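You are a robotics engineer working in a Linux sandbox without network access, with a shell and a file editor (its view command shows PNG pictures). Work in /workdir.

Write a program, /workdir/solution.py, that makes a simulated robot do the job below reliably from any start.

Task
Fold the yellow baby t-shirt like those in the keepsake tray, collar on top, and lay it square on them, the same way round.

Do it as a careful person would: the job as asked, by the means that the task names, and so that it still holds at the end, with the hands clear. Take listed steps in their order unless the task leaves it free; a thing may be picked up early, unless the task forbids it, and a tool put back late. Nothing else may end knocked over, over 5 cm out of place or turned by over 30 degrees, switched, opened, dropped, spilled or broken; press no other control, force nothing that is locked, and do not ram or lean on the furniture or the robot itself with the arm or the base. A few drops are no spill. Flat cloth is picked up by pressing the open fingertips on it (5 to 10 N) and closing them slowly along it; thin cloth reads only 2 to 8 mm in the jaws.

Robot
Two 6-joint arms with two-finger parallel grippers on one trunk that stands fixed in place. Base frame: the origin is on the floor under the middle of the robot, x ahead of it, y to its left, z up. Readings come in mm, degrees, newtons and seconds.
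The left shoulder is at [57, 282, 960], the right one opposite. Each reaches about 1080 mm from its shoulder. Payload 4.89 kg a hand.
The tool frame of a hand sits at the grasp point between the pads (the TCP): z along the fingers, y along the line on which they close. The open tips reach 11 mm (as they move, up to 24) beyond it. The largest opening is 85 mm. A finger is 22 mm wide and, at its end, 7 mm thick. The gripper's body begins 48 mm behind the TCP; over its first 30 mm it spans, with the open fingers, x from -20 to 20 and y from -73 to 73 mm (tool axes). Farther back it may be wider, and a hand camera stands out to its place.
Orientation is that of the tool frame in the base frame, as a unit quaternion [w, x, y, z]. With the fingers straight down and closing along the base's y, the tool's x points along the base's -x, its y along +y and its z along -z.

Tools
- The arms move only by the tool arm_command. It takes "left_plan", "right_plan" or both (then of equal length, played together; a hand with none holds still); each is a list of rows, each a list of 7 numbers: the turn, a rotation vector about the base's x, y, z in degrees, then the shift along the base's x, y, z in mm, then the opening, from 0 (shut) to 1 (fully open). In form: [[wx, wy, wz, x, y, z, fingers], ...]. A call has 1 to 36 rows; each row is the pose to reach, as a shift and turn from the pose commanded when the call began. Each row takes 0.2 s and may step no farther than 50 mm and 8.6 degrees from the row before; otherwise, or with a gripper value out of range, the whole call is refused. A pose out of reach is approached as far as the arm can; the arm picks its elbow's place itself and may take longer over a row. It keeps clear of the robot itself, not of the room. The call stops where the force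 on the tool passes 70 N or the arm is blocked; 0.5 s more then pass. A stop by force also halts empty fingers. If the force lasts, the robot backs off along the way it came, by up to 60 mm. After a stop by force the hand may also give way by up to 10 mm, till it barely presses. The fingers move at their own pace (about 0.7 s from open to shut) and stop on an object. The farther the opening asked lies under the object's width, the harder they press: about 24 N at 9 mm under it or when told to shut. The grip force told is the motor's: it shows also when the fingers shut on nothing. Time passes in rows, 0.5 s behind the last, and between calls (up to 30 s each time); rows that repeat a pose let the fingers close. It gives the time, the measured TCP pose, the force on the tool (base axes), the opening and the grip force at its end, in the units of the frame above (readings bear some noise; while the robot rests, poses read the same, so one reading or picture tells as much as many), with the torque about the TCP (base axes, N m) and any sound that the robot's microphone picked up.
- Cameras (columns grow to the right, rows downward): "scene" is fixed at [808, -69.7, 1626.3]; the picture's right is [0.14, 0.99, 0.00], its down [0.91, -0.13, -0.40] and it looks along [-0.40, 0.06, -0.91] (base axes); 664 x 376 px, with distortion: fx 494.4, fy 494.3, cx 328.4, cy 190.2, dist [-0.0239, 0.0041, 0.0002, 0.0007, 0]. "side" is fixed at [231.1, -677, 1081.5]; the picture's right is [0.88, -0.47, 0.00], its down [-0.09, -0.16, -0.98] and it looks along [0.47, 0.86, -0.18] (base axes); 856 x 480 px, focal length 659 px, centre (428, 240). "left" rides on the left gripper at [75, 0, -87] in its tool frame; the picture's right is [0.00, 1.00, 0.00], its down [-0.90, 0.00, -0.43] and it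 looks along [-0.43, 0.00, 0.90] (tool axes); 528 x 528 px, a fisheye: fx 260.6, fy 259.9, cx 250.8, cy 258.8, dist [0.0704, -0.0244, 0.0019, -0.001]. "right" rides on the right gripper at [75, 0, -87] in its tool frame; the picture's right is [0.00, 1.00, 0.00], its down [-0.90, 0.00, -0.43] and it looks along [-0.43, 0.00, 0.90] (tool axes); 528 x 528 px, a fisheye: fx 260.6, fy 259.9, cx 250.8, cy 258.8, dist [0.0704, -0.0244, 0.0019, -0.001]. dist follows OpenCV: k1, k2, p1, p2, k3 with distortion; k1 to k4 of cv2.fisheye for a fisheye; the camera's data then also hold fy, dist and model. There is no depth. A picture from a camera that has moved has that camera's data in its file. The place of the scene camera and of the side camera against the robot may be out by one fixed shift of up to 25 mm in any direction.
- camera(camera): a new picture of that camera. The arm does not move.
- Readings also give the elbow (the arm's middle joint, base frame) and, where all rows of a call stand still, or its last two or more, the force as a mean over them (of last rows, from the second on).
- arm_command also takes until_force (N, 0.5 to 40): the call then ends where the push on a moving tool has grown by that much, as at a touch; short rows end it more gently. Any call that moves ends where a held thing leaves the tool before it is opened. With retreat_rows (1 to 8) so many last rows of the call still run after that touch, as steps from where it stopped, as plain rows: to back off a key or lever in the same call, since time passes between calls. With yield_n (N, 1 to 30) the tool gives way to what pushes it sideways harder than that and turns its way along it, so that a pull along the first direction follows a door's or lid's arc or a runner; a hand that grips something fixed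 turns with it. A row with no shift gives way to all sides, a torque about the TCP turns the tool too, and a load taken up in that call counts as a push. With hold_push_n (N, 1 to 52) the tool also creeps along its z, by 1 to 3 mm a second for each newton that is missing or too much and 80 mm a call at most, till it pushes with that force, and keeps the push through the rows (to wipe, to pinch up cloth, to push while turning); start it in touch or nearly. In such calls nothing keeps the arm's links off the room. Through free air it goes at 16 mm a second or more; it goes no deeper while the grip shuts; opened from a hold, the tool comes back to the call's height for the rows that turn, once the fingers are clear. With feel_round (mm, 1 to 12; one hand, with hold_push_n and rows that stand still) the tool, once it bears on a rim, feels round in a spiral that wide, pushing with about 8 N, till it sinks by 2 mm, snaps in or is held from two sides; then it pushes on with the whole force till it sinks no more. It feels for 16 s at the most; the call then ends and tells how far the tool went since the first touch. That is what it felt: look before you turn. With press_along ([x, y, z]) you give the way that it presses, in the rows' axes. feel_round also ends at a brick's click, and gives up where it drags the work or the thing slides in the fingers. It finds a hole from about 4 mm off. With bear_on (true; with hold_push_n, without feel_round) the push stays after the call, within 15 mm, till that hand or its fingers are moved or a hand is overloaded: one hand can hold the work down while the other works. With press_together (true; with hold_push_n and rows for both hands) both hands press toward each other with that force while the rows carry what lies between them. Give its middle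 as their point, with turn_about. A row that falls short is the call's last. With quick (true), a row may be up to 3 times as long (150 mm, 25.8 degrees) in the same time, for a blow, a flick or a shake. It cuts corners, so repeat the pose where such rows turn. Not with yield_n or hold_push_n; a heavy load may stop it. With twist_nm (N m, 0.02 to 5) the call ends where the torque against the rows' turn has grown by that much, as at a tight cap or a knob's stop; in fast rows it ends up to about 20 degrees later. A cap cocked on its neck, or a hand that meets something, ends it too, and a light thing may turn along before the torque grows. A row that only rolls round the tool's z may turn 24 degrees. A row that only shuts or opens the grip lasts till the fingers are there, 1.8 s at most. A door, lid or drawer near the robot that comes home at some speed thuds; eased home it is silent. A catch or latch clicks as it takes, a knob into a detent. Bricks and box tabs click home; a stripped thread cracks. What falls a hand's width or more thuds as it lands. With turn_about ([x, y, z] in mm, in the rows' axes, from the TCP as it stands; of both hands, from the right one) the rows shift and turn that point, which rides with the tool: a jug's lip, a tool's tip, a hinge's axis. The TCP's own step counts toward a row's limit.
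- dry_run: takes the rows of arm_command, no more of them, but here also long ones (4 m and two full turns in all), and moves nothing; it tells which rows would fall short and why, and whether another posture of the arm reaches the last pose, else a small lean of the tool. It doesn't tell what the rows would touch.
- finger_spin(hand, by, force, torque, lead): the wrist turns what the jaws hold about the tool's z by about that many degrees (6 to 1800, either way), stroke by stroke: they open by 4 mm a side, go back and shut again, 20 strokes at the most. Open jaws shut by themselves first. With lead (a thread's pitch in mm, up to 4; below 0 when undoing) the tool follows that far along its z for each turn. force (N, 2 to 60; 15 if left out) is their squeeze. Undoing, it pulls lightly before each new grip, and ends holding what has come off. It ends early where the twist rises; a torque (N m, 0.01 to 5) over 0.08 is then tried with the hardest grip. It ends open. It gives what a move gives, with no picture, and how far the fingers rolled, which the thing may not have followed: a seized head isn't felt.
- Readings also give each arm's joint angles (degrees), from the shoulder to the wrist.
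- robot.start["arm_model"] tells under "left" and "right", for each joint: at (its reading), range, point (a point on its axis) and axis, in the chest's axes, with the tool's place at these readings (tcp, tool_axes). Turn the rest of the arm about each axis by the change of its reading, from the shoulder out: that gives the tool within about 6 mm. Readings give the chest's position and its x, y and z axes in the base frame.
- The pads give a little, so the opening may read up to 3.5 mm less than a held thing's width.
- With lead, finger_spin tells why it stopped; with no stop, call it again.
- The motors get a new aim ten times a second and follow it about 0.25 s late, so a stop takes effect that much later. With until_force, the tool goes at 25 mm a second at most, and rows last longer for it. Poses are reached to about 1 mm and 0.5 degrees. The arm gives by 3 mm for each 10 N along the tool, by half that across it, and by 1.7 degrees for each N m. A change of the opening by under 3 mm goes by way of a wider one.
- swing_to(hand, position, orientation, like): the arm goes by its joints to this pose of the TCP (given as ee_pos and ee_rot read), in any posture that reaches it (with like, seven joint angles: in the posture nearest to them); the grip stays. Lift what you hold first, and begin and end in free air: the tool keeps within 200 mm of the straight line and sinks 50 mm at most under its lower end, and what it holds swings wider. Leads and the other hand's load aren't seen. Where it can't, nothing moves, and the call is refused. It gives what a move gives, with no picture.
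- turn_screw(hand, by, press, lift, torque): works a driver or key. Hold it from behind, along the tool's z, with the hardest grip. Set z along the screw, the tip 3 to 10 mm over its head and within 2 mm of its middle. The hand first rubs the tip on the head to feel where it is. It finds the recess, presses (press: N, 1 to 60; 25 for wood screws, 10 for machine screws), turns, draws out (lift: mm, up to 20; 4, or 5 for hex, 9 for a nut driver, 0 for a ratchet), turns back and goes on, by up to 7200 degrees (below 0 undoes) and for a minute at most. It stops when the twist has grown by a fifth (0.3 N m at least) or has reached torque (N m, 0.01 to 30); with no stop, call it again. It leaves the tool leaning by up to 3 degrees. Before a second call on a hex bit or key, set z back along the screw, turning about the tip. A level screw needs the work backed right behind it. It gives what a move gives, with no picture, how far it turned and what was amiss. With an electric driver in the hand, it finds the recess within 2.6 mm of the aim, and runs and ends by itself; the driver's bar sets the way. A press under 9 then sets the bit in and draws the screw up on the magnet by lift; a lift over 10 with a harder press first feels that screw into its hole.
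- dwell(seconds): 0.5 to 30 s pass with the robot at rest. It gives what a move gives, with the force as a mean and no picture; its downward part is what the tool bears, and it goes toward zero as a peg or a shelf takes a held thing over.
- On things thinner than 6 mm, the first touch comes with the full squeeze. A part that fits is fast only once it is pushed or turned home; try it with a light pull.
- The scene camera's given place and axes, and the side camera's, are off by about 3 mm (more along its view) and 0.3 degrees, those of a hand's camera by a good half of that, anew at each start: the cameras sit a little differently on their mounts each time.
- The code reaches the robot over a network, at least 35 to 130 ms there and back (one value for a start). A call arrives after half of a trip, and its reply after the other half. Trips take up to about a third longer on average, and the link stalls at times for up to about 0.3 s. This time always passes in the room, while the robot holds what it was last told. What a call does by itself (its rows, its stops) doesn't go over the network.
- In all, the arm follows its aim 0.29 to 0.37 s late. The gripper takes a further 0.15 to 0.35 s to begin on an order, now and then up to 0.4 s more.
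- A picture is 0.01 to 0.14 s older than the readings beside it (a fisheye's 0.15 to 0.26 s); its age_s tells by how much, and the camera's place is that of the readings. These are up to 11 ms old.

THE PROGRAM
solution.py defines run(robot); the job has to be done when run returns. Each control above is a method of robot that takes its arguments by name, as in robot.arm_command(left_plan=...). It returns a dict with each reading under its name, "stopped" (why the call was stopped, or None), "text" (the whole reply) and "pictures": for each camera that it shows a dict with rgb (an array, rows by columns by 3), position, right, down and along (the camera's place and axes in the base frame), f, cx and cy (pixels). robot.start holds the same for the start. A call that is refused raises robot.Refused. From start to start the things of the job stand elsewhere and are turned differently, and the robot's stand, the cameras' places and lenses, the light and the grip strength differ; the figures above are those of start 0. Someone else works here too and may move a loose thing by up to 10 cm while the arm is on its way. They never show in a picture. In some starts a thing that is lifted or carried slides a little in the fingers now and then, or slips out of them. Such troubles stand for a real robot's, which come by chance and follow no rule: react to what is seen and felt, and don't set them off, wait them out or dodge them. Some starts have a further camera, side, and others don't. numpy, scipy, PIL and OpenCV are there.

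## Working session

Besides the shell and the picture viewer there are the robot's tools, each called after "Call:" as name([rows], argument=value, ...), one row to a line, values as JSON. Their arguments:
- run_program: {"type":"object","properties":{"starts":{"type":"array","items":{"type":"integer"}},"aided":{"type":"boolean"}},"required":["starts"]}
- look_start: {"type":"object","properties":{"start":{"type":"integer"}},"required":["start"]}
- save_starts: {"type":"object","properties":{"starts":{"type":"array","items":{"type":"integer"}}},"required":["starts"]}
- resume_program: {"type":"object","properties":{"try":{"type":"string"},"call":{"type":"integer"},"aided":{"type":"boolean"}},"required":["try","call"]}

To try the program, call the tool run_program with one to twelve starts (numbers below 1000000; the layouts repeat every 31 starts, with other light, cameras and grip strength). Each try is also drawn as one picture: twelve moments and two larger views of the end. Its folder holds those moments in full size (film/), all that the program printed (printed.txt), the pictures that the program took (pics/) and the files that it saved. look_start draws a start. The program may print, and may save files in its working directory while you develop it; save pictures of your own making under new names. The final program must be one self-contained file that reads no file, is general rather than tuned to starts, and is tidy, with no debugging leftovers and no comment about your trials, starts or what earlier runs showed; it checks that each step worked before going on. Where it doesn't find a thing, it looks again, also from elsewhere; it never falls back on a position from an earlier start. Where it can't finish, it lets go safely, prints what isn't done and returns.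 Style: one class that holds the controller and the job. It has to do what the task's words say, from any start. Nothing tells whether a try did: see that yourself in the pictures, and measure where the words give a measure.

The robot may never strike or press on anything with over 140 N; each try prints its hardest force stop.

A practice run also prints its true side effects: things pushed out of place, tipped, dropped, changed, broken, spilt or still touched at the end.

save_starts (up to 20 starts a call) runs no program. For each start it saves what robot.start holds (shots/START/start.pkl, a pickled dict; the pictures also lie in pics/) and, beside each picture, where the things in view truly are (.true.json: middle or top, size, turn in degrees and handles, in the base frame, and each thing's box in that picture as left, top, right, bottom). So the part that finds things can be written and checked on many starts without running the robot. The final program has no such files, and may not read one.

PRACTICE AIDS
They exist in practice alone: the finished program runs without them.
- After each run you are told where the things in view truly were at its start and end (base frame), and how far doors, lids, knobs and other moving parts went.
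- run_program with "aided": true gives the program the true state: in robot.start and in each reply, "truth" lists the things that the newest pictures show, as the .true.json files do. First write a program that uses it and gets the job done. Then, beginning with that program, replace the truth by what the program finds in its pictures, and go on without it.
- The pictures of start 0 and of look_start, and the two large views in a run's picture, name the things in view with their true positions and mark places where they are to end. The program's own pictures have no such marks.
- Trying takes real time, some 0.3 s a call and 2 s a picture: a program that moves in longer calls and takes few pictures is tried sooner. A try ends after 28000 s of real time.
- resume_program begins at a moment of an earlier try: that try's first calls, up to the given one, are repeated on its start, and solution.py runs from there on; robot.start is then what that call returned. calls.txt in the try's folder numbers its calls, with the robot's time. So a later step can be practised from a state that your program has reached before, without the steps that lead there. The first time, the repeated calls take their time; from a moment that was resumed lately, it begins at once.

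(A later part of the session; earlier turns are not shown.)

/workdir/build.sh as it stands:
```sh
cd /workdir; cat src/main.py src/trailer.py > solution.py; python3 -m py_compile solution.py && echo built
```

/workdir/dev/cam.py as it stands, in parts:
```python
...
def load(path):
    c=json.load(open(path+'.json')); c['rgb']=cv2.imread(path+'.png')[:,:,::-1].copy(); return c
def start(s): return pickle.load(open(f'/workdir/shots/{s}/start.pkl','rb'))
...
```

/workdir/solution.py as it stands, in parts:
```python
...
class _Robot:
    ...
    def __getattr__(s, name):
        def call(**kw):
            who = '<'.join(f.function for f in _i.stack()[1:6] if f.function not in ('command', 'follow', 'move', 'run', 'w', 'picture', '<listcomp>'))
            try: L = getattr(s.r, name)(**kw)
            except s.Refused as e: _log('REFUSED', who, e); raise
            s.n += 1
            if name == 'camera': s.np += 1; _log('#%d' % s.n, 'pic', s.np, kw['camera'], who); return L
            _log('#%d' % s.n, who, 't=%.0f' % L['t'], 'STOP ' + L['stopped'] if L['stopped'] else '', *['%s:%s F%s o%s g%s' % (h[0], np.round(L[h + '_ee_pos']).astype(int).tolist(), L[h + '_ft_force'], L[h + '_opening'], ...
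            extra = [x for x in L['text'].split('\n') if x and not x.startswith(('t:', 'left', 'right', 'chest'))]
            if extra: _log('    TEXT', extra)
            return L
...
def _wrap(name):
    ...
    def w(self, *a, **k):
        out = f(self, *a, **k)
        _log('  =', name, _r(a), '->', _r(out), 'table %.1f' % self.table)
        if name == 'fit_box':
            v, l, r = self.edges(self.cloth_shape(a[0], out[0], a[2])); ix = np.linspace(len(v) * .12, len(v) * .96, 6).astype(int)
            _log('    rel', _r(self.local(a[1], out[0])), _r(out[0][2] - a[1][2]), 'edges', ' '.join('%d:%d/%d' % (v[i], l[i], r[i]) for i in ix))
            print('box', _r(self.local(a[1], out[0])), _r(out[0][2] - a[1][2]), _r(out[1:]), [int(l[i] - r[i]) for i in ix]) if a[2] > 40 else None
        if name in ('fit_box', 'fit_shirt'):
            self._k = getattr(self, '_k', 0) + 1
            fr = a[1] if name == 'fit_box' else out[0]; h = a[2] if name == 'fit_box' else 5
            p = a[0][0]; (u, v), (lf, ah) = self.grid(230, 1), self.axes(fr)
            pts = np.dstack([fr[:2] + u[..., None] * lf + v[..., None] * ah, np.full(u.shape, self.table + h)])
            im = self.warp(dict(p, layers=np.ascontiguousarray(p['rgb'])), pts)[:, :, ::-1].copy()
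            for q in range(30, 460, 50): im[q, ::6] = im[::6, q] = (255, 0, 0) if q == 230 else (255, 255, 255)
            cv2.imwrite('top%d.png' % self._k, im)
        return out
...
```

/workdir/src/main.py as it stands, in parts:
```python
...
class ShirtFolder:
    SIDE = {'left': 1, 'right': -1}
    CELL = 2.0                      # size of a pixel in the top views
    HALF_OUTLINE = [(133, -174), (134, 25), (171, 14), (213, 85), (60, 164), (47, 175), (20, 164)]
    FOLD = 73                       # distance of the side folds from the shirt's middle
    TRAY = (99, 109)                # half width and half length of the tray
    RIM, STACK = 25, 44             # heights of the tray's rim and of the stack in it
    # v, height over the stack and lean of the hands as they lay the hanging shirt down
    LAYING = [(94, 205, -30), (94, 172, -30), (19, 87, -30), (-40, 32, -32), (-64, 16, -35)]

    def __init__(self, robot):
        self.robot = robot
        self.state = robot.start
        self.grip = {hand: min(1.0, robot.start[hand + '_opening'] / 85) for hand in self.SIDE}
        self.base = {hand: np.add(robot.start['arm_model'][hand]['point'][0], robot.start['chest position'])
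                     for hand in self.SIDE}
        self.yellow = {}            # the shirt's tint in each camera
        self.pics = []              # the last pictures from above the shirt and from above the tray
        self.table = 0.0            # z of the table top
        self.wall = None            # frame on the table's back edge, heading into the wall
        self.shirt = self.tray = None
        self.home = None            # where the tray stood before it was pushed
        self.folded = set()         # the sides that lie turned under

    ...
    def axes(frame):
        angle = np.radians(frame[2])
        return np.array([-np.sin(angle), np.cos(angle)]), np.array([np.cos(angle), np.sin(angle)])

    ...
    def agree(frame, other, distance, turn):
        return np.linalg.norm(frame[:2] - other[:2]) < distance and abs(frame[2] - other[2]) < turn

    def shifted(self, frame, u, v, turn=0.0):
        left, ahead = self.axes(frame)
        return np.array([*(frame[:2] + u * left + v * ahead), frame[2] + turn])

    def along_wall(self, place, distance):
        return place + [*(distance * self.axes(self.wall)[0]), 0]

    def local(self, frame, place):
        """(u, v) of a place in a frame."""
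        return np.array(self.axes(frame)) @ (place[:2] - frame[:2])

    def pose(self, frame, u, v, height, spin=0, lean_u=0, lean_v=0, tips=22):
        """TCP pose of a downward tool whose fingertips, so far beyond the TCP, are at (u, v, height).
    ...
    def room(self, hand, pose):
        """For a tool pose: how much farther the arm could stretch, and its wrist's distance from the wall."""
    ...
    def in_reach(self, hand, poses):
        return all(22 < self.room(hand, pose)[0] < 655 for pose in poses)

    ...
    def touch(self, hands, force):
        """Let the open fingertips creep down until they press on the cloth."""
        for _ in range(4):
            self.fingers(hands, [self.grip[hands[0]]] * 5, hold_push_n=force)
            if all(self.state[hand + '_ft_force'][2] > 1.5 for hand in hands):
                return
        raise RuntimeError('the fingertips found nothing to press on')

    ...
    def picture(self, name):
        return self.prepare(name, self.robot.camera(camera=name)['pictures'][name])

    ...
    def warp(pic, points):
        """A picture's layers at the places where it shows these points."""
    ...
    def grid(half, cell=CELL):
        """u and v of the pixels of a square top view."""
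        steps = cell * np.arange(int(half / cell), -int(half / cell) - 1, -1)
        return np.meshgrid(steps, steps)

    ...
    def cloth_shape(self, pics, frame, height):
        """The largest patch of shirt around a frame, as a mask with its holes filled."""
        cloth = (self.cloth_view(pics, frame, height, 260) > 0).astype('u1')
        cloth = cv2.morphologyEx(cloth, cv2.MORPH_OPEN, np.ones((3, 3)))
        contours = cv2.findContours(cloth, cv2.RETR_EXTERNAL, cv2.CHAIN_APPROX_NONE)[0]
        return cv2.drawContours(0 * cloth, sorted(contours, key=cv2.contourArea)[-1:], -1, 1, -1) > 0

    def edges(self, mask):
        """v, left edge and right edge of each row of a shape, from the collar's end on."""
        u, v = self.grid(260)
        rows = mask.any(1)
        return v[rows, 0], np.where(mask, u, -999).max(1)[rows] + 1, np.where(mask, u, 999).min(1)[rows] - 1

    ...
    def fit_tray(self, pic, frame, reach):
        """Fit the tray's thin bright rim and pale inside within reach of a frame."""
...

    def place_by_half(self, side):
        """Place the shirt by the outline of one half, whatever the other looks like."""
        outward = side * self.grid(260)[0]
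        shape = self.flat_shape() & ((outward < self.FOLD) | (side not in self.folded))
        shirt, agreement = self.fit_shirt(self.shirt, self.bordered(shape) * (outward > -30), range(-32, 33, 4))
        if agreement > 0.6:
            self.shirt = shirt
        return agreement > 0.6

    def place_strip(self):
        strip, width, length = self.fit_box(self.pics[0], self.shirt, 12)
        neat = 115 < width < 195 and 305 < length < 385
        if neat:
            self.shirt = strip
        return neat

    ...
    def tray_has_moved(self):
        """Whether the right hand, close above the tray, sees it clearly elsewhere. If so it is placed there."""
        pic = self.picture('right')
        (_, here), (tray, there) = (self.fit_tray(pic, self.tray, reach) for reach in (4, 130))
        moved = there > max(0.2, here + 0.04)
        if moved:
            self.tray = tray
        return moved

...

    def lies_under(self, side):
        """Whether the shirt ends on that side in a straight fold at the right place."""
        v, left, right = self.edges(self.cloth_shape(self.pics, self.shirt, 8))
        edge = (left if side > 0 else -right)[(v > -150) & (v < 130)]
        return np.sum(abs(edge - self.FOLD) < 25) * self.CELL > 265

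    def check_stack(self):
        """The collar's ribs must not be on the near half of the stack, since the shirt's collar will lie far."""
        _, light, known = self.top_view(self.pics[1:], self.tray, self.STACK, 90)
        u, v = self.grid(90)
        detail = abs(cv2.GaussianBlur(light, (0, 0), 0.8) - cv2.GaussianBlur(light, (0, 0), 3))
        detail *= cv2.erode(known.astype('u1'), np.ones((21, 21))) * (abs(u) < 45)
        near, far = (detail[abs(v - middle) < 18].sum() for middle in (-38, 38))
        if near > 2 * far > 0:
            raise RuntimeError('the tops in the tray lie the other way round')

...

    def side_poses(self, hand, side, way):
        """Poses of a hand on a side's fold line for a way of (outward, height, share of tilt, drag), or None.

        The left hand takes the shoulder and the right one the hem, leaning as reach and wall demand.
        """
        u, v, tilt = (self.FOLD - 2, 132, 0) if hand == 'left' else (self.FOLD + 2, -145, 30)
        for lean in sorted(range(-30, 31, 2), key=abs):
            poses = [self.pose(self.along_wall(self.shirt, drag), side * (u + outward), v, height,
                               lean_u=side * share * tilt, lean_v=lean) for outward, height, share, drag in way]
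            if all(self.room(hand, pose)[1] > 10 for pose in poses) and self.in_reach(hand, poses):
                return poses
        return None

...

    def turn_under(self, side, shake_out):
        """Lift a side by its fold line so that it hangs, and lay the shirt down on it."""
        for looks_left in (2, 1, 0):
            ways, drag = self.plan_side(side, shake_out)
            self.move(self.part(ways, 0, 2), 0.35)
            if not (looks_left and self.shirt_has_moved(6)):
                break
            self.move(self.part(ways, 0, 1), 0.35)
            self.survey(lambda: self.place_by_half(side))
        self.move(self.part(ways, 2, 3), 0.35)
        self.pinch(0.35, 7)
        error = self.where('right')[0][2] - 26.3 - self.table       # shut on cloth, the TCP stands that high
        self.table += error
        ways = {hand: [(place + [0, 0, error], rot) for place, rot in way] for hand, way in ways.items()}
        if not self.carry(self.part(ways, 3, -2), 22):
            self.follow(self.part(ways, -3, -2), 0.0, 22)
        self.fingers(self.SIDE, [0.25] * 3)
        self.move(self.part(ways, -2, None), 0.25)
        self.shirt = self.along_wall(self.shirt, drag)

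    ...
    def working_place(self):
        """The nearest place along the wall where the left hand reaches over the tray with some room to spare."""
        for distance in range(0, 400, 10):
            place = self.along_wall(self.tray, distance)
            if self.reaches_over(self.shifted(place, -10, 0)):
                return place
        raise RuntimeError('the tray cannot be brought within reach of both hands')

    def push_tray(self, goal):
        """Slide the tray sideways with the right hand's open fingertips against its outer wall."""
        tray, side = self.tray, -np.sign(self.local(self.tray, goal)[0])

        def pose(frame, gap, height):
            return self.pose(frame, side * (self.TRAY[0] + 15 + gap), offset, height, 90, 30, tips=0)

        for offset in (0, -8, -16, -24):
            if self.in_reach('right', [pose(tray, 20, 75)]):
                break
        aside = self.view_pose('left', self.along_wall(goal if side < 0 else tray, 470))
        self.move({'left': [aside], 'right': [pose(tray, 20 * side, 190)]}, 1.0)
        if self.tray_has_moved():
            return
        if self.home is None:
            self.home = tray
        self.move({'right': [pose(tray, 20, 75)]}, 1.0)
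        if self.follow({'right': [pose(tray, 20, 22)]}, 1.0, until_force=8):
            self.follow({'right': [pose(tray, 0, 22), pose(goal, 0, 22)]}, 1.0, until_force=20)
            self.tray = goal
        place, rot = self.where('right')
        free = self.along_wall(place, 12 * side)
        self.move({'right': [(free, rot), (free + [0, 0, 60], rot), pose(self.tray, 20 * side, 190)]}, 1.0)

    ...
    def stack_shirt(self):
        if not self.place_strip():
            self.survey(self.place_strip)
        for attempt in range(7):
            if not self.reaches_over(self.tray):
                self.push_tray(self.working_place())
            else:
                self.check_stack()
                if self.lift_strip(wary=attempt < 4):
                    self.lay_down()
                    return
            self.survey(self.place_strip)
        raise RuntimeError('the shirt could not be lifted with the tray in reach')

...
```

```bash
cd /workdir && python3 - <<'EOF'
s=open('src/main.py').read()
old=s[s.index("        pic = self.picture('right')\n"):s.index("        if moved:\n")]
s=s.replace(old,"""        tray, agreement = self.fit_tray(self.picture('right'), self.tray, 130)
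        moved = agreement > 0.2 and not self.agree(tray, self.tray, 16, 7)
""")
s=s.replace("sees it clearly elsewhere. If so","sees it elsewhere. If so")
s=s.replace("def push_tray(self, goal):","def push_tray(self, goal, wary):")
s=s.replace("        if self.tray_has_moved():\n            return\n","        if wary and self.tray_has_moved():\n            return\n")
s=s.replace("""        for _ in range(4):
            if abs(self.local(self.tray, self.home)[0]) < 14:
                break
            self.push_tray(self.home)
""","""        for tries in range(4):
            if abs(self.local(self.tray, self.home)[0]) < 14:
                break
            self.push_tray(self.home, wary=tries < 2)
""")
s=s.replace("for attempt in range(7):","for tries in range(7):").replace("self.push_tray(self.working_place())","self.push_tray(self.working_place(), wary=tries < 3)").replace("wary=attempt < 4","wary=tries < 4")
open('src/main.py','w').write(s)
EOF
python3 - <<'EOF'
import json,glob
for d in sorted(glob.glob('/workdir/runs/018_*')): print(d[-3:],json.load(open(d+'/pics/000_left.json'))['position'])
EOF
cat > src/trailer.py <<'EOF'


# ======== dev instrumentation ========
import time as _t, json as _j, inspect as _i
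_T0 = _t.time(); _F = open('log.txt', 'w')
_FAULTS = {}
#FAULTS
def _log(*a): print('[%4.0f]' % (_t.time() - _T0), *a, file=_F, flush=True)
def _r(x):
    if isinstance(x, (tuple, list)): return [_r(y) for y in x if not isinstance(y, (dict, list))]
    if isinstance(x, np.ndarray): return x.round(1).tolist() if x.size < 9 else 'arr'
    if isinstance(x, (float, np.floating)): return round(float(x), 2)
    return x if isinstance(x, (int, str, bool, type(None), np.bool_, np.integer)) else '.'
_fault = []; _count = {}
def _due(kind):
    _count[kind] = _count.get(kind, 0) + 1
    for f in _fault:
        if f[0] == kind and f[1] == _count[kind]: _log('FAULT', f); print('fault', f); return f[2:]
class _Robot:
    def __init__(s, r): s.r = r; s.start = r.start; s.Refused = r.Refused; s.n = 0; s.np = 0
    def __getattr__(s, name):
        def call(**kw):
            stack = [f.function for f in _i.stack()[1:7]]
            who = '<'.join(f for f in stack if f not in ('command', 'follow', 'move', 'run', 'w', 'picture', '<listcomp>', 'attempt'))
            try:
                f = _due('slip') if 'carry' in stack else _due('miss') if stack[1:3] == ['fingers', 'pinch'] else None
                if f and 'carry' in stack:
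                    hand, k = f
                    rows = {h: kw[h][:k] + [list(kw[h][k - 1][:6]) + [0.3 if h.startswith(hand) or hand == 'both' else 0] for _ in range(4)] for h in kw}
                    s.r.arm_command(**rows); L = s.r.arm_command(**{h: [[0] * 7] * 3 for h in kw}); L['stopped'] = 'injected slip'
                elif f:
                    hand = f[0] + '_plan'; other = [h for h in kw if h.endswith('plan') and h != hand]
                    s.r.arm_command(**{h: kw[h] for h in other}, hold_push_n=kw['hold_push_n'])
                    o = kw[hand][0][6]; L = s.r.arm_command(**{hand: [[0, 0, 0, 0, 0, 16, o]] * 2 + [[0, 0, 0, 0, 0, 16, 0]] * 4 + [[0, 0, 0, 0, 0, 5, 0]]})
                else: L = getattr(s.r, name)(**kw)
            except s.Refused as e: _log('REFUSED', who, e); raise
            s.n += 1
            if name == 'camera': s.np += 1; _log('#%d' % s.n, 'pic', s.np, kw['camera'], who); return L
            _log('#%d' % s.n, who, 't=%.0f' % L['t'], 'STOP ' + L['stopped'] if L['stopped'] else '', *['%s:%s F%s o%s g%s' % (h[0], np.round(L[h + '_ee_pos']).astype(int).tolist(), L[h + '_ft_force'], L[h + '_opening'], L[h + '_grasp_force']) for h in ('left', 'right') if h + '_plan' in kw])
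            extra = [x for x in L['text'].split('\n') if x and not x.startswith(('t:', 'left', 'right', 'chest'))]
            if extra: _log('    TEXT', extra)
            return L
        return call
def _top(self, p, fr, h):
    self._k = getattr(self, '_k', 0) + 1
    (u, v), (lf, ah) = self.grid(230, 1), self.axes(fr)
    pts = np.dstack([fr[:2] + u[..., None] * lf + v[..., None] * ah, np.full(u.shape, self.table + h)])
    im = self.warp(dict(p, layers=np.ascontiguousarray(p['rgb'])), pts)[:, :, ::-1].copy()
    for q in range(30, 460, 50): im[q, ::6] = im[::6, q] = (255, 0, 0) if q == 230 else (255, 255, 255)
    cv2.imwrite('top%d.png' % self._k, im)
def _wrap(name):
    f = getattr(ShirtFolder, name)
    def w(self, *a, **k):
        out = f(self, *a, **k)
        _log('  =', name, _r(a), '->', _r(out), 'table %.1f' % self.table)
        if name == 'lies_under':
            v, l, r = self.edges(self.cloth_shape(self.pics, self.shirt, 8)); e = (l if a[0] > 0 else -r)[(v > -150) & (v < 130)]; _log('    edge', e.min(), e.max(), len(e))
        if name == 'fit_box' and out[1]:
            v, l, r = self.edges(self.cloth_shape([a[0]], out[0], a[2])); ix = np.linspace(len(v) * .12, len(v) * .96, 6).astype(int)
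            _log('    rel', _r(self.local(a[1], out[0])), _r(out[0][2] - a[1][2]), _r(out[1:]), 'widths', [int(l[i] - r[i]) for i in ix])
        if name == 'fit_box': _top(self, a[0], a[1], a[2])
        if name == 'place_by_half': _top(self, self.pics[0], self.shirt, 5)
        if name == 'survey':
            g = _due('shirt')
            if g:
                d = self.shifted(self.shirt, *g) - self.shirt; self.shirt = self.shirt + d
                for p in self.pics: p['position'] = np.add(p['position'], [d[0], d[1], 0])
            g = _due('tray')
            if g: self.tray = self.shifted(self.tray, *g)
        return out
    setattr(ShirtFolder, name, w)
for _n in 'stereo_height fit_shirt place_wall place_by_half fit_tray fit_box shirt_has_moved tray_has_moved lies_under plan_side push_tray survey'.split(): _wrap(_n)
def run(robot):
    import traceback
    _fault.extend(_FAULTS.get(tuple(np.round(robot.start['pictures']['left']['position'][:2]).astype(int).tolist()), []))
    try: ShirtFolder(_Robot(robot)).run()
    except Exception: print(traceback.format_exc()[-900:])
EOF
cat > dev/mk.py <<'EOF'
import sys,json,glob,numpy as np
F=eval(sys.argv[1]) if len(sys.argv)>1 else {}
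K={tuple(np.round(json.load(open(sorted(glob.glob(f'/workdir/runs/*_start{n}/pics/000_left.json'))[0]))['position'][:2]).astype(int).tolist()):f for n,f in F.items()}
open('/workdir/solution.py','w').write(open('/workdir/src/main.py').read()+open('/workdir/src/trailer.py').read().replace('#FAULTS','_FAULTS = %r'%K)); print(K)
EOF
python3 dev/mk.py "{124:[('slip',1,'right',9)],125:[('slip',1,'left',9)],126:[('slip',2,'right',9)],127:[('slip',2,'left',9)],128:[('miss',1,'left'),('miss',4,'right'),('shirt',1,50,-40)],129:[('tray',3,30,-50),('tray',5,40,30),('slip',3,'left',1)]}" && python3 -m py_compile solution.py
```

```text
124 [460.7, 279.1, 1108.6]
125 [459.4, 170.2, 1118.3]
126 [413.1, 275.1, 1066.0]
127 [436.9, 230.0, 1081.4]
128 [442.9, 215.9, 1076.8]
129 [404.5, 290.1, 1119.7]
130 [507.5, 361.8, 1087.4]
132 [484.0, -26.1, 1150.9]
141 [396.5, -42.2, 1087.8]
143 [397.4, -47.0, 1097.8]
144 [470.9, 129.8, 1157.1]
149 [539.6, 355.2, 1088.0]
{(461, 279): [('slip', 1, 'right', 9)], (459, 170): [('slip', 1, 'left', 9)], (413, 275): [('slip', 2, 'right', 9)], (437, 230): [('slip', 2, 'left', 9)], (443, 216): [('miss', 1, 'left'), ('miss', 4, 'right'), ('shirt', 1, 50, -40)], (404, 290): [('tray', 3, 30, -50), ('tray', 5, 40, 30), ('slip', 3, 'left', 1)]}
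```

Call:
run_program(starts=[124,125,126,127,128,129])

```text
start 124: the program ran to its end; ended at 246 s after 118 calls; force stops 0; side effects: none; picture: runs/019_start124/film.png
truly, at the start (base frame, mm): yellow baby t-shirt middle [641.0, 64.0, 742.0], its own corners (two of the hem, then the upper outer ends) [[418.0, 24.0, 742.0], [614.0, -161.0, 744.0], [853.0, -15.0, 743.0], [549.0, 271.0, 743.0]], the middle of its top edge [751.0, 181.0, 742.0], 100% lying open; folded cream baby top middle [877.0, -264.0, 774.0], turned -34.0 degrees; folded blue baby top middle [876.0, -254.0, 754.0], turned -36.0 degrees; cream keepsake tray middle [877.0, -259.0, 752.0], turned -35.0 degrees
truly, at the end (base frame, mm): yellow baby t-shirt middle [877.0, -262.0, 798.0], its own corners (two of the hem, then the upper outer ends) [[912.0, -163.0, 785.0], [976.0, -223.0, 787.0], [851.0, -230.0, 797.0], [925.0, -267.0, 795.0]], the middle of its top edge [915.0, -192.0, 799.0], 27% lying open; folded cream baby top middle [881.0, -263.0, 774.0], turned -35.0 degrees; folded blue baby top middle [881.0, -253.0, 754.0], turned -36.0 degrees; cream keepsake tray middle [881.0, -258.0, 752.0], turned -36.0 degrees; green twine spool middle [1184.0, -244.0, 765.0], turned 135.0 degrees
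fault ('slip', 1, 'right', 9)
The shirt lies folded on the stack.

start 125: the program ran to its end; ended at 171 s after 79 calls; force stops 0; side effects: none; picture: runs/019_start125/film.png
truly, at the start (base frame, mm): yellow baby t-shirt middle [689.0, 26.0, 742.0], its own corners (two of the hem, then the upper outer ends) [[464.0, 8.0, 742.0], [641.0, -195.0, 744.0], [893.0, -74.0, 743.0], [618.0, 241.0, 743.0]], the middle of its top edge [811.0, 131.0, 742.0], 100% lying open; folded cream baby top middle [961.0, -249.0, 774.0], turned -49.0 degrees; folded blue baby top middle [967.0, -248.0, 754.0], turned -50.0 degrees; cream keepsake tray middle [963.0, -245.0, 752.0], turned -50.0 degrees
truly, at the end (base frame, mm): yellow baby t-shirt middle [952.0, -246.0, 797.0], its own corners (two of the hem, then the upper outer ends) [[993.0, -144.0, 792.0], [1050.0, -245.0, 794.0], [994.0, -246.0, 789.0], [982.0, -231.0, 796.0]], the middle of its top edge [1003.0, -183.0, 793.0], 30% lying open; folded cream baby top middle [961.0, -247.0, 774.0], turned -49.0 degrees; folded blue baby top middle [966.0, -246.0, 754.0], turned -50.0 degrees; cream keepsake tray middle [962.0, -243.0, 752.0], turned -50.0 degrees; green twine spool middle [1220.0, -279.0, 765.0], turned 135.0 degrees
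fault ('slip', 1, 'left', 9)
The shirt lies folded on the stack.

start 126: the program ran to its end; ended at 100 s after 48 calls; force stops 0; side effects: none; picture: runs/019_start126/film.png
truly, at the start (base frame, mm): yellow baby t-shirt middle [634.0, 122.0, 742.0], its own corners (two of the hem, then the upper outer ends) [[407.0, 121.0, 742.0], [569.0, -94.0, 744.0], [829.0, 8.0, 743.0], [578.0, 342.0, 743.0]], the middle of its top edge [762.0, 219.0, 742.0], 100% lying open
truly, at the end (base frame, mm): yellow baby t-shirt middle [619.0, 180.0, 752.0], its own corners (two of the hem, then the upper outer ends) [[459.0, 95.0, 742.0], [483.0, 89.0, 752.0], [710.0, 174.0, 741.0], [676.0, 197.0, 754.0]], the middle of its top edge [754.0, 245.0, 746.0], 40% lying open
fault ('slip', 2, 'right', 9)
Not done: folding the sides under, laying the shirt square on the stack (the fingers did not catch the cloth).

start 127: the program ran to its end; ended at 93 s after 45 calls; force stops 0; side effects: none; picture: runs/019_start127/film.png
truly, at the start (base frame, mm): yellow baby t-shirt middle [688.0, -11.0, 742.0], its own corners (two of the hem, then the upper outer ends) [[462.0, -5.0, 742.0], [616.0, -226.0, 744.0], [880.0, -132.0, 743.0], [640.0, 210.0, 743.0]], the middle of its top edge [820.0, 81.0, 742.0], 100% lying open
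truly, at the end (base frame, mm): yellow baby t-shirt middle [620.0, 40.0, 750.0], its own corners (two of the hem, then the upper outer ends) [[440.0, -28.0, 742.0], [578.0, -121.0, 754.0], [777.0, 59.0, 743.0], [685.0, -25.0, 741.0]], the middle of its top edge [695.0, 179.0, 744.0], 57% lying open
fault ('slip', 2, 'left', 9)
Not done: folding the sides under, laying the shirt square on the stack (a hand did not get where it was sent: out of reach).

start 128: the program ran to its end; ended at 144 s after 79 calls; force stops 0; side effects: none; picture: runs/019_start128/film.png
truly, at the start (base frame, mm): yellow baby t-shirt middle [659.0, 58.0, 742.0], its own corners (two of the hem, then the upper outer ends) [[452.0, -36.0, 742.0], [688.0, -167.0, 744.0], [884.0, 32.0, 743.0], [519.0, 236.0, 743.0]], the middle of its top edge [737.0, 198.0, 742.0], 100% lying open; folded cream baby top middle [869.0, -265.0, 774.0], turned -55.0 degrees; folded blue baby top middle [878.0, -267.0, 754.0], turned -56.0 degrees; cream keepsake tray middle [871.0, -261.0, 752.0], turned -55.0 degrees
truly, at the end (base frame, mm): yellow baby t-shirt middle [862.0, -249.0, 797.0], its own corners (two of the hem, then the upper outer ends) [[903.0, -144.0, 784.0], [972.0, -270.0, 781.0], [849.0, -228.0, 796.0], [894.0, -249.0, 789.0]], the middle of its top edge [914.0, -194.0, 797.0], 29% lying open; folded cream baby top middle [866.0, -264.0, 774.0], turned -55.0 degrees; folded blue baby top middle [875.0, -265.0, 754.0], turned -56.0 degrees; cream keepsake tray middle [868.0, -259.0, 752.0], turned -55.0 degrees; green twine spool middle [1184.0, -244.0, 765.0], turned 135.0 degrees
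fault ('shirt', 1, 50, -40)
fault ('miss', 1, 'left')
fault ('miss', 4, 'right')
The shirt lies folded on the stack.

start 129: the program ran to its end; ended at 129 s after 78 calls; force stops 0; side effects: none; picture: runs/019_start129/film.png
truly, at the start (base frame, mm): yellow baby t-shirt middle [577.0, 72.0, 742.0], its own corners (two of the hem, then the upper outer ends) [[354.0, 29.0, 742.0], [552.0, -153.0, 744.0], [790.0, -5.0, 743.0], [482.0, 278.0, 743.0]], the middle of its top edge [686.0, 190.0, 742.0], 100% lying open; folded cream baby top middle [839.0, -223.0, 774.0], turned -37.0 degrees; folded blue baby top middle [839.0, -213.0, 754.0], turned -38.0 degrees; cream keepsake tray middle [839.0, -218.0, 752.0], turned -38.0 degrees
truly, at the end (base frame, mm): yellow baby t-shirt middle [558.0, 88.0, 749.0], its own corners (two of the hem, then the upper outer ends) [[420.0, 3.0, 742.0], [481.0, -43.0, 742.0], [584.0, 152.0, 745.0], [614.0, 101.0, 741.0]], the middle of its top edge [646.0, 189.0, 742.0], 45% lying open; folded cream baby top middle [839.0, -223.0, 774.0], turned -38.0 degrees; folded blue baby top middle [840.0, -214.0, 754.0], turned -39.0 degrees; cream keepsake tray middle [839.0, -218.0, 752.0], turned -38.0 degrees; green twine spool middle [1149.0, -209.0, 765.0], turned 135.0 degrees
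fault ('tray', 3, 30, -50)
fault ('tray', 5, 40, 30)
fault ('slip', 3, 'left', 1)
Not done: laying the shirt square on the stack (the shirt or the tray was not seen lying as it should).
```

```bash
cd /workdir; cat > dev/alltops.py <<'EOF'
import sys,glob,cv2,numpy as np
run=int(sys.argv[1]); cols=int(sys.argv[2]); w=int(sys.argv[3]); only=sys.argv[4].split(',') if len(sys.argv)>4 else None
rows=[]
for d in sorted(glob.glob(f'/workdir/runs/{run:03d}_*'),key=lambda d:int(d.split('start')[1])):
    n=d.split('start')[1]
    if only and n not in only: continue
    fs=sorted(glob.glob(d+'/top*.png'),key=lambda f:int(f.split('top')[-1][:-4]))[1:]
    if len(fs)>cols: fs=fs[:cols-1]+fs[-1:]
    ims=[cv2.putText(cv2.resize(cv2.imread(f),(w,w),interpolation=cv2.INTER_AREA),n+' '+f.split('/')[-1][:-4],(3,13),0,.45,(0,0,255),1) for f in fs]
    rows.append(np.hstack(ims+[np.zeros((w,w,3),'u1')]*(cols-len(ims))))
cv2.imwrite('/workdir/pics/a.png',np.vstack(rows))
EOF
python3 dev/alltops.py 19 8 215; for n in 124 125 126 127; do echo == $n; grep -E "FAULT|edge|plan_side|place_by|STOP" runs/019_start$n/log.txt | cut -c8-70 | tr '\n' ';' | sed 's/table [0-9.]*//g; s/  */ /g'; echo; done; tail -8 runs/019_start126/log.txt | cut -c1-200;  tail -6 runs/019_start127/log.txt | cut -c1-200; grep -A6 "FAULT ('slip" runs/019_start129/log.txt | cut -c1-200
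```

```text
== 124
 = place_by_half [1] -> True ; = plan_side [1, False] -> [np.int64(25)] ;FAULT ('slip', 1, 'right', 9);#14 carry<turn_under<fold_sides t=25 STOP injected slip l:[741,; = place_by_half [-1] -> True ; edge 9.0 63.0 139; = plan_side [-1, True] -> [0] ; = place_by_half [1] -> True ; edge 63.0 93.0 139; = plan_side [1, False] -> [np.int64(25)] ; = place_by_half [-1] -> True ; edge 81.0 109.0 139; = plan_side [-1, True] -> [0] ; = place_by_half [1] -> True ; edge 73.0 123.0 139; = plan_side [1, True] -> [np.int64(25)] ; = place_by_half [-1] -> True ; edge 53.0 63.0 139; = plan_side [-1, False] -> [0] ; = place_by_half [1] -> True ; edge 51.0 65.0 139;
== 125
 = place_by_half [1] -> True ; = plan_side [1, False] -> [np.int64(25)] ;FAULT ('slip', 1, 'left', 9);#14 carry<turn_under<fold_sides t=24 STOP injected slip l:[793,; = place_by_half [-1] -> True ; edge -9.0 73.0 139; = plan_side [-1, True] -> [0] ; = place_by_half [1] -> True ; edge 71.0 85.0 139; = plan_side [1, False] -> [np.int64(25)] ; = place_by_half [-1] -> True ; edge 83.0 99.0 139;
== 126
 = place_by_half [1] -> True ; = plan_side [1, False] -> [np.int64(25)] ; = place_by_half [-1] -> True ; edge 63.0 67.0 139; = plan_side [-1, False] -> [0] ;FAULT ('slip', 2, 'right', 9);#25 carry<turn_under<fold_sides t=59 STOP injected slip l:[689,; = place_by_half [1] -> True ; edge 19.0 59.0 139; = plan_side [1, True] -> [np.int64(25)] ;
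== 127
 = place_by_half [1] -> True ; = plan_side [1, False] -> [31.89] ; = place_by_half [-1] -> True ; edge 73.0 77.0 139; = plan_side [-1, False] -> [0] ;FAULT ('slip', 2, 'left', 9);#25 carry<turn_under<fold_sides t=53 STOP injected slip l:[742,; = place_by_half [1] -> True ; edge 3.0 87.0 139; = plan_side [1, True] -> [np.int64(95)] ;
[1194] #40 fingers<pinch<turn_under<fold_sides t=84  r:[455, 149, 766] F[-0.2, -2.3, 9.8] o0.3 g33.1
[1206] #41 pinch<turn_under<fold_sides t=86  r:[453, 149, 772] F[-0.9, -0.4, 0.2] o30.1 g0.0
[1217] #42 fingers<touch<pinch<turn_under<fold_sides t=88  r:[454, 149, 767] F[-0.1, -0.9, 9.3] o30.1 g0.7
[1236] #43 fingers<pinch<turn_under<fold_sides t=91  r:[455, 149, 767] F[0.1, -2.3, 10.3] o0.0 g35.8
[1254] #44 pinch<turn_under<fold_sides t=93  r:[454, 148, 773] F[0.3, -0.9, -0.7] o29.8 g0.2
[1266] #45 let_go t=94  l:[698, 282, 768] F[1.2, 0.7, 6.9] o3.5 g44.1 r:[454, 148, 773] F[0.3, 0.6, 1.2] o0.6 g43.4
[1282] #46 fingers<withdraw<let_go t=97  l:[698, 282, 769] F[-0.7, -0.3, 0.5] o20.8 g0.0 r:[454, 148, 773] F[-0.3, -0.1, 0.0] o20.7 g0.1
[1290] #47 withdraw<let_go t=100  l:[650, 322, 954] F[0.5, 0.4, -0.1] o20.8 g0.1 r:[497, 108, 959] F[-0.2, 0.2, -0.1] o20.7 g0.0
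[1122] #39 carry<turn_under<fold_sides t=86  l:[691, 139, 806] F[0.0, 0.4, -0.6] o2.6 g14.4 r:[463, -1, 800] F[0.4, -0.8, -0.3] o1.5 g42.3
[1131] #40 turn_under<fold_sides t=88  l:[660, 167, 790] F[-0.9, -1.2, -0.3] o2.6 g14.4 r:[430, 31, 784] F[-0.2, 0.2, -0.1] o1.5 g42.7
[1140] #41 fingers<turn_under<fold_sides t=89  l:[660, 167, 790] F[0.7, -0.4, 0.5] o21.8 g0.0 r:[430, 30, 784] F[0.1, 0.3, 0.4] o20.6 g0.0
[1142] #42 turn_under<fold_sides t=91  l:[634, 195, 813] F[0.0, -0.3, -0.5] o21.8 g0.1 r:[392, 70, 828] F[0.0, -0.3, 0.3] o20.6 g0.1
[1144] #43 fingers<withdraw<let_go t=92  l:[634, 195, 813] F[-0.1, 0.3, -0.6] o21.8 g0.1 r:[393, 69, 828] F[-0.2, -0.7, -0.1] o20.6 g0.1
[1146] #44 withdraw<let_go t=93  l:[618, 184, 846] F[0.0, 0.2, 0.0] o21.8 g0.0 r:[381, 85, 861] F[0.2, 0.0, 0.4] o20.6 g0.1
[1034] FAULT ('slip', 3, 'left', 1)
[1085] #51 carry<lift_strip<stack_shirt t=93 STOP injected slip l:[518, 124, 793] F[0.0, -0.7, 0.9] o6.1 g39.0 r:[593, 55, 792] F[-0.2, 0.6, 0.0] o6.8 g23.6
[1098] #52 lift_strip<stack_shirt t=94  l:[520, 124, 777] F[0.3, 0.3, 0.5] o6.1 g38.4 r:[594, 57, 778] F[-1.0, 0.5, 0.2] o6.8 g24.3
[1114] #53 fingers<withdraw<lift_strip<stack_shirt t=96  l:[521, 124, 778] F[0.3, -0.4, 0.0] o20.7 g0.1 r:[594, 56, 778] F[-0.1, -0.4, -0.3] o21.0 g0.0
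[1122] #54 withdraw<lift_strip<stack_shirt t=98  l:[469, 177, 961] F[-0.6, -0.2, -0.1] o20.7 g0.0 r:[634, 13, 959] F[-0.1, -0.1, 0.3] o21.0 g0.1
[1125] #55 look<survey t=101  l:[541, 69, 1028] F[0.0, -0.2, -0.2] o85.1 g0.1 r:[781, -152, 1029] F[-0.2, 0.0, -0.5] o84.9 g0.1
[1127] #56 pic 21 left look<survey<stack_shirt
```

View /workdir/pics/a.png

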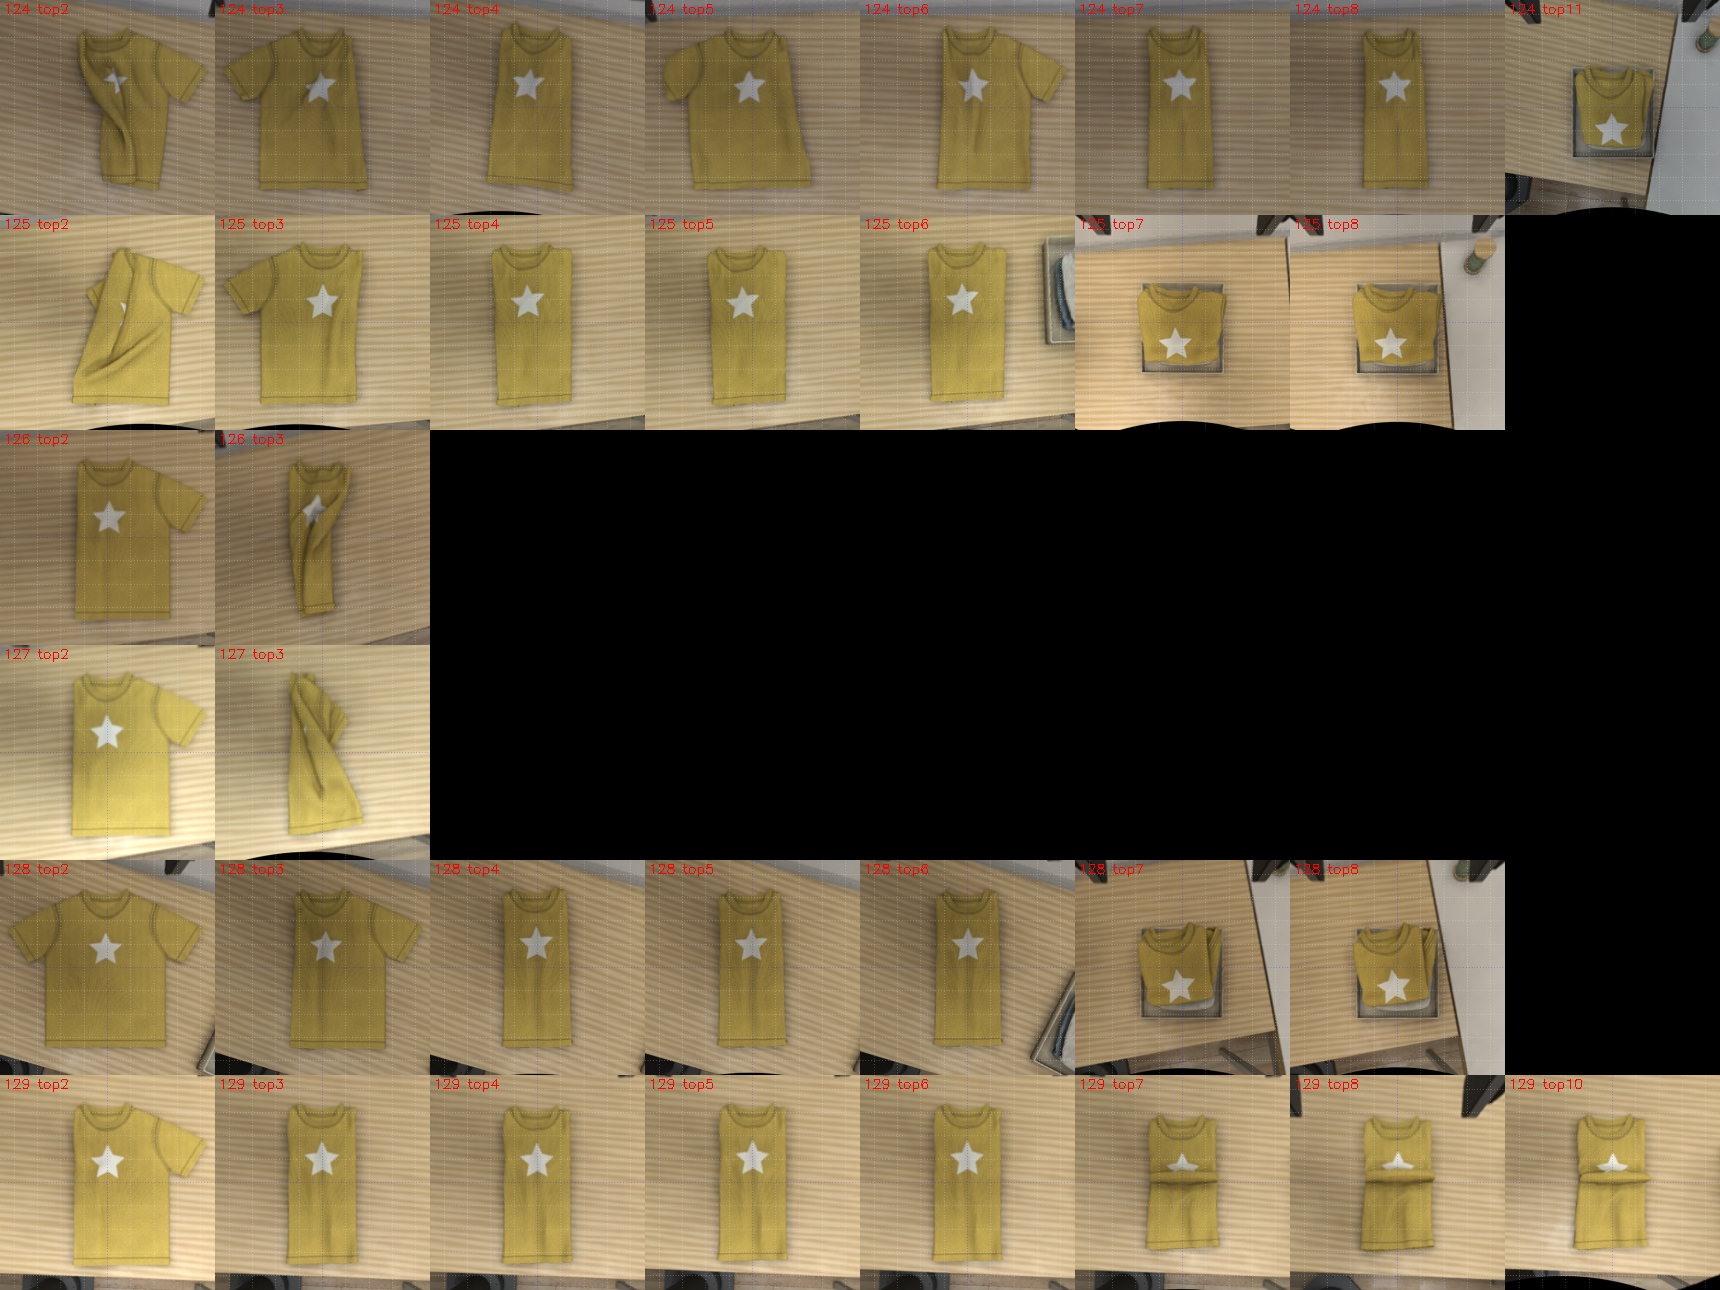

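```bash
cd /workdir && python3 - <<'EOF'
s=open('src/main.py').read()
def rep(a,b):
    global s
    assert s.count(a)==1,(s.count(a),a); s=s.replace(a,b)
rep("305 < length < 385","255 < length < 385")
a=s.index("    def lies_under(self, side):"); b=s.index("    def check_stack(self):")
s=s[:a]+'''    def side_edge(self, side):
        """v of the shirt's rows from hem to shoulder, and how far out it reaches there on that side."""
        v, left, right = self.edges(self.cloth_shape(self.pics, self.shirt, 8))
        body = (v > -150) & (v < 134)
        return v[body][::-1], (left if side > 0 else -right)[body][::-1]

    def lies_under(self, side):
        """Whether the shirt ends on that side in a straight fold at the right place."""
        _, edge = self.side_edge(side)
        return np.sum((edge > self.FOLD - 30) & (edge < self.FOLD + 15)) * self.CELL > 260

'''+s[b:]
a=s.index("    def side_poses(self"); b=s.index("    def turn_under(self")
s=s[:a]+'''    def side_poses(self, hand, side, spot, way):
        """Poses of a hand that holds a side at this spot, for a way of (outward, height, tilt, drag).

        It leans along the fold as far as reach and wall demand. There are no poses if no lean will do.
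        """
        for lean in sorted(range(-30, 31, 2), key=abs):
            poses = [self.pose(self.along_wall(self.shirt, drag), side * (spot[0] + outward), spot[1], height,
                               lean_u=side * tilt * (hand == 'right'), lean_v=lean)
                     for outward, height, tilt, drag in way]
            if all(self.room(hand, pose)[1] > 10 for pose in poses) and self.in_reach(hand, poses):
                return poses
        return []

    def plan_side(self, side, shake_out):
        """Both hands' ways for one side, and how far they drag the shirt to the left.

        The left side is dragged until there is room for the tray and the left hand reaches the other side.
        To shake the other side out, the shirt is lifted until all of it hangs.
        """
        edge = self.side_edge(side)
        spots = {hand: (min(u, np.interp(v, *edge) - 12), v) for hand, (u, v) in self.SIDE_GRIPS.items()}
        gap = self.local(self.wall, self.shirt)[0] - self.local(self.wall, self.working_place())[0]
        for drag in max(25, 240 - gap) + np.arange(0, 200, 10) if side > 0 else [0]:
            other_side = self.pose(self.along_wall(self.shirt, drag), -98, 132, 68, lean_v=-12)
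            if side > 0 and not self.in_reach('left', [other_side]):
                continue
            back = max(0, 120 - 0.6 * drag)
            lifting = [(0, 148, 0, 0), (0, 53, 0, 0), (0, 14, 0, 0), (-10, 28, 0, 0), (-0.45 * back, 93, 0, 0)]
            hanging = [(-back - 150, 290, 0, 0)] if shake_out else []
            laying = [(-back, 138, 9, 0), (15 - back, 118, 21, 0), (58 - back, 63, 30, 0), (93 - back, 28, 30, 0),
                      (0, 13, 30, drag), (22, 68, 30, drag), (15, 148, 0, drag)]
            ways = {hand: self.side_poses(hand, side, spot, lifting + laying) for hand, spot in spots.items()}
            for hand, way in ways.items():
                way[len(lifting):len(lifting)] = self.side_poses(hand, side, spots[hand], hanging)
            if all(len(way) == len(lifting + hanging + laying) for way in ways.values()):
                return ways, drag
        raise RuntimeError('the hands have no room to fold the side')

'''+s[b:]
rep("    TRAY = (99, 109) ","    SIDE_GRIPS = {'left': (FOLD - 2, 132), 'right': (FOLD + 2, -145)}       # at the shoulder and at the hem\n    TRAY = (99, 109) ")
open('src/main.py','w').write(s)
EOF
python3 dev/mk.py "{124:[('slip',1,'right',9)],130:[('slip',1,'both',7)],126:[('slip',2,'right',9)],127:[('slip',2,'left',9)],129:[('slip',3,'left',1)],144:[('slip',3,'right',4)]}" && python3 -m py_compile solution.py && cd dev && python3 t7.py | cut -c1-120 && grep -A3 -E "fit_tray.*130|tray_has" ../runs/019_start129/log.txt | grep -E "=" | cut -c1-140 | head -12; grep -E "shirt_has" ../runs/019_start128/log.txt;  grep -h "rel" ../runs/019_start12[89]/log.txt
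```

```text
{(461, 279): [('slip', 1, 'right', 9)], (508, 362): [('slip', 1, 'both', 7)], (413, 275): [('slip', 2, 'right', 9)], (437, 230): [('slip', 2, 'left', 9)], (404, 290): [('slip', 3, 'left', 1)], (471, 130): [('slip', 3, 'right', 4)]}
124 T0.49 w0.96 h0.92 [-2  0  0] T0.53 h0.91 True[65..71] T0.53 h0.88 True[59..75] s1 m01(1) T0.55 s1 m01(2) T0.40 ok0.2
125 T0.52 w0.96 h0.92 [0 0 0] T0.52 h0.91 True[67..71] T0.50 h0.88 True[63..71] s1 m01(1) T0.49 s1 m01(2) T0.34 ok0.24 m
126 T0.50 w0.96 h0.91 [-2  2  0] T0.50 h0.91 True[65..67] T0.53 h0.88 True[57..71] s1 m01(3) T0.52 s1 m01(2) T0.32 ok0.2
127 T0.51 w0.92 h0.91 [0 0 0] T0.53 h0.90 True[67..71] T0.54 h0.86 True[63..69] s1 m01(3) T0.55 s1 m01(4) T0.38 ok0.27 m
128 T0.35 w0.97 h0.90 [-6  4  1] T0.52 h0.91 True[59..67] T0.48 h0.86 True[47..71] s1 m01(3) T0.53 s1 m01(3) T0.41 ok0.2
129 T0.51 w0.94 h0.91 [0 2 0] T0.53 h0.91 True[65..71] T0.53 h0.88 True[65..71] s1 m01(1) T0.54 s1 m01(1) T0.40 ok0.25 m
130 T0.49 w0.95 h0.92 [-2  0  0] T0.52 h0.91 True[65..71] T0.49 h0.88 True[63..73] s1 m01(3) T0.48 s1 m01(2) T0.34 ok0.2
132 T0.48 w0.97 h0.92 [0 0 0] T0.51 h0.90 True[57..71] T0.50 h0.87 True[57..69] s1 m01(4) T0.53 s1 m01(3) T0.40 ok0.28 m
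141 T0.55 w0.96 h0.92 [2 0 0] T0.54 h0.91 True[61..71] T0.56 h0.88 True[61..73] s1 m01(3) T0.54 s1 m01(4) T0.34 ok0.26 m
143 T0.52 w0.96 h0.91 [2 0 0] T0.52 h0.91 True[63..71] T0.56 h0.87 True[61..71] s1 m01(7) T0.52 s1 m01(3) T0.38 ok0.26 m
144 T0.50 w0.92 h0.92 [ 2 -2  0] T0.50 h0.91 True[69..71] T0.47 h0.88 True[65..73] s1 m01(4) T0.53 s1 m01(1) T0.31 ok0.2
149 T0.46 w0.93 h0.90 [ 4 -2  1] T0.46 h0.91 True[71..75] T0.49 h0.89 True[67..73] s1 m01(3) T0.53 s1 m01(1) T0.36 ok0.2
[ 895]   = fit_tray [[783.8, -241.5, 52.0], 130] -> [[839.5, -219.0, 52.0], 0.31] table 739.9
[ 895]   = tray_has_moved [] -> True table 739.9
[ 895]   = push_tray [[762.6, -220.3, 52.0]] -> None table 739.9
[ 898] #33 look<survey t=59  l:[537, 68, 1030] F[-0.6, -0.3, -0.3] o85.1 g0.0 r:[827, -236, 1029] F[-0.8, 0.4, 0.6] o85.2 g0.1
[ 907]   = fit_tray [[838.3, -220.6, 52.0], 130] -> [[839.5, -219.0, 52.0], 0.23] table 739.9
[ 907]   = tray_has_moved [] -> False table 739.9
[ 909] #38 push_tray<stack_shirt t=64  r:[945, -304, 817] F[-0.4, 0.5, 0.4] o85.2 g0.1
[ 912] #39 push_tray<stack_shirt t=68  r:[943, -303, 760] F[0.6, 0.1, -0.9] o85.2 g0.1
[ 918] #40 push_tray<stack_shirt t=71  r:[894, -254, 763] F[1.2, -2.2, 2.8] o85.2 g0.2
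[1153]   = fit_tray [[805.7, -184.9, 52.0], 130] -> [[805.7, -184.9, 52.0], 0.51] table 739.9
[1153]   = tray_has_moved [] -> False table 739.9
[1154] #71 push_tray<return_tray t=117  r:[702, -100, 814] F[0.0, 0.5, 0.3] o84.9 g0.0
[  45] #11 pic 7 left shirt_has_moved<turn_under<fold_sides
[  49] #12 pic 8 right shirt_has_moved<turn_under<fold_sides
[  49]   = shirt_has_moved [6] -> True table 748.0
[  78] #18 pic 11 left shirt_has_moved<turn_under<fold_sides
[  80] #19 pic 12 right shirt_has_moved<turn_under<fold_sides
[  81]   = shirt_has_moved [6] -> False table 748.0
[ 880] #34 pic 15 left shirt_has_moved<turn_under<fold_sides
[ 881] #35 pic 16 right shirt_has_moved<turn_under<fold_sides
[ 881]   = shirt_has_moved [6] -> False table 740.0
[1153] #55 pic 22 left shirt_has_moved<lift_strip<stack_shirt
[1154] #56 pic 23 right shirt_has_moved<lift_strip<stack_shirt
[1154]   = shirt_has_moved [12] -> False table 740.2
[1120]     rel [2.4, -1.0] 0.52 [150.0, 338.0] widths [134, 134, 136, 138, 142, 148]
[1146]     rel [-1.0, -1.0] 0.05 [148.0, 338.0] widths [134, 134, 138, 138, 140, 148]
[1343]     rel [7.1, 6.0] -1.76 [176.0, 180.0] widths [158, 174, 172, 158, 140, 42]
[1381]     rel [6.2, 5.0] -2.48 [178.0, 182.0] widths [156, 176, 172, 158, 140, 42]
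[ 888]     rel [0.8, -5.0] 0.24 [150.0, 338.0] widths [140, 142, 142, 142, 142, 148]
[ 902]     rel [-0.7, 1.0] -0.01 [150.0, 336.0] widths [140, 142, 142, 142, 142, 148]
[ 927]     rel [0.0, 0.0] -0.05 [150.0, 338.0] widths [140, 142, 142, 142, 142, 148]
[1129]     rel [-0.7, -2.0] -0.45 [158.0, 290.0] widths [142, 144, 148, 146, 152, 138]
[1134]     rel [-0.9, -5.0] -0.95 [158.0, 290.0] widths [144, 144, 146, 146, 152, 136]
[1140]     rel [-4.3, 0.0] -0.36 [158.0, 290.0] widths [144, 142, 148, 144, 152, 156]
[1146]     rel [2.5, -1.0] -0.69 [164.0, 292.0] widths [144, 144, 152, 146, 148, 148]
```

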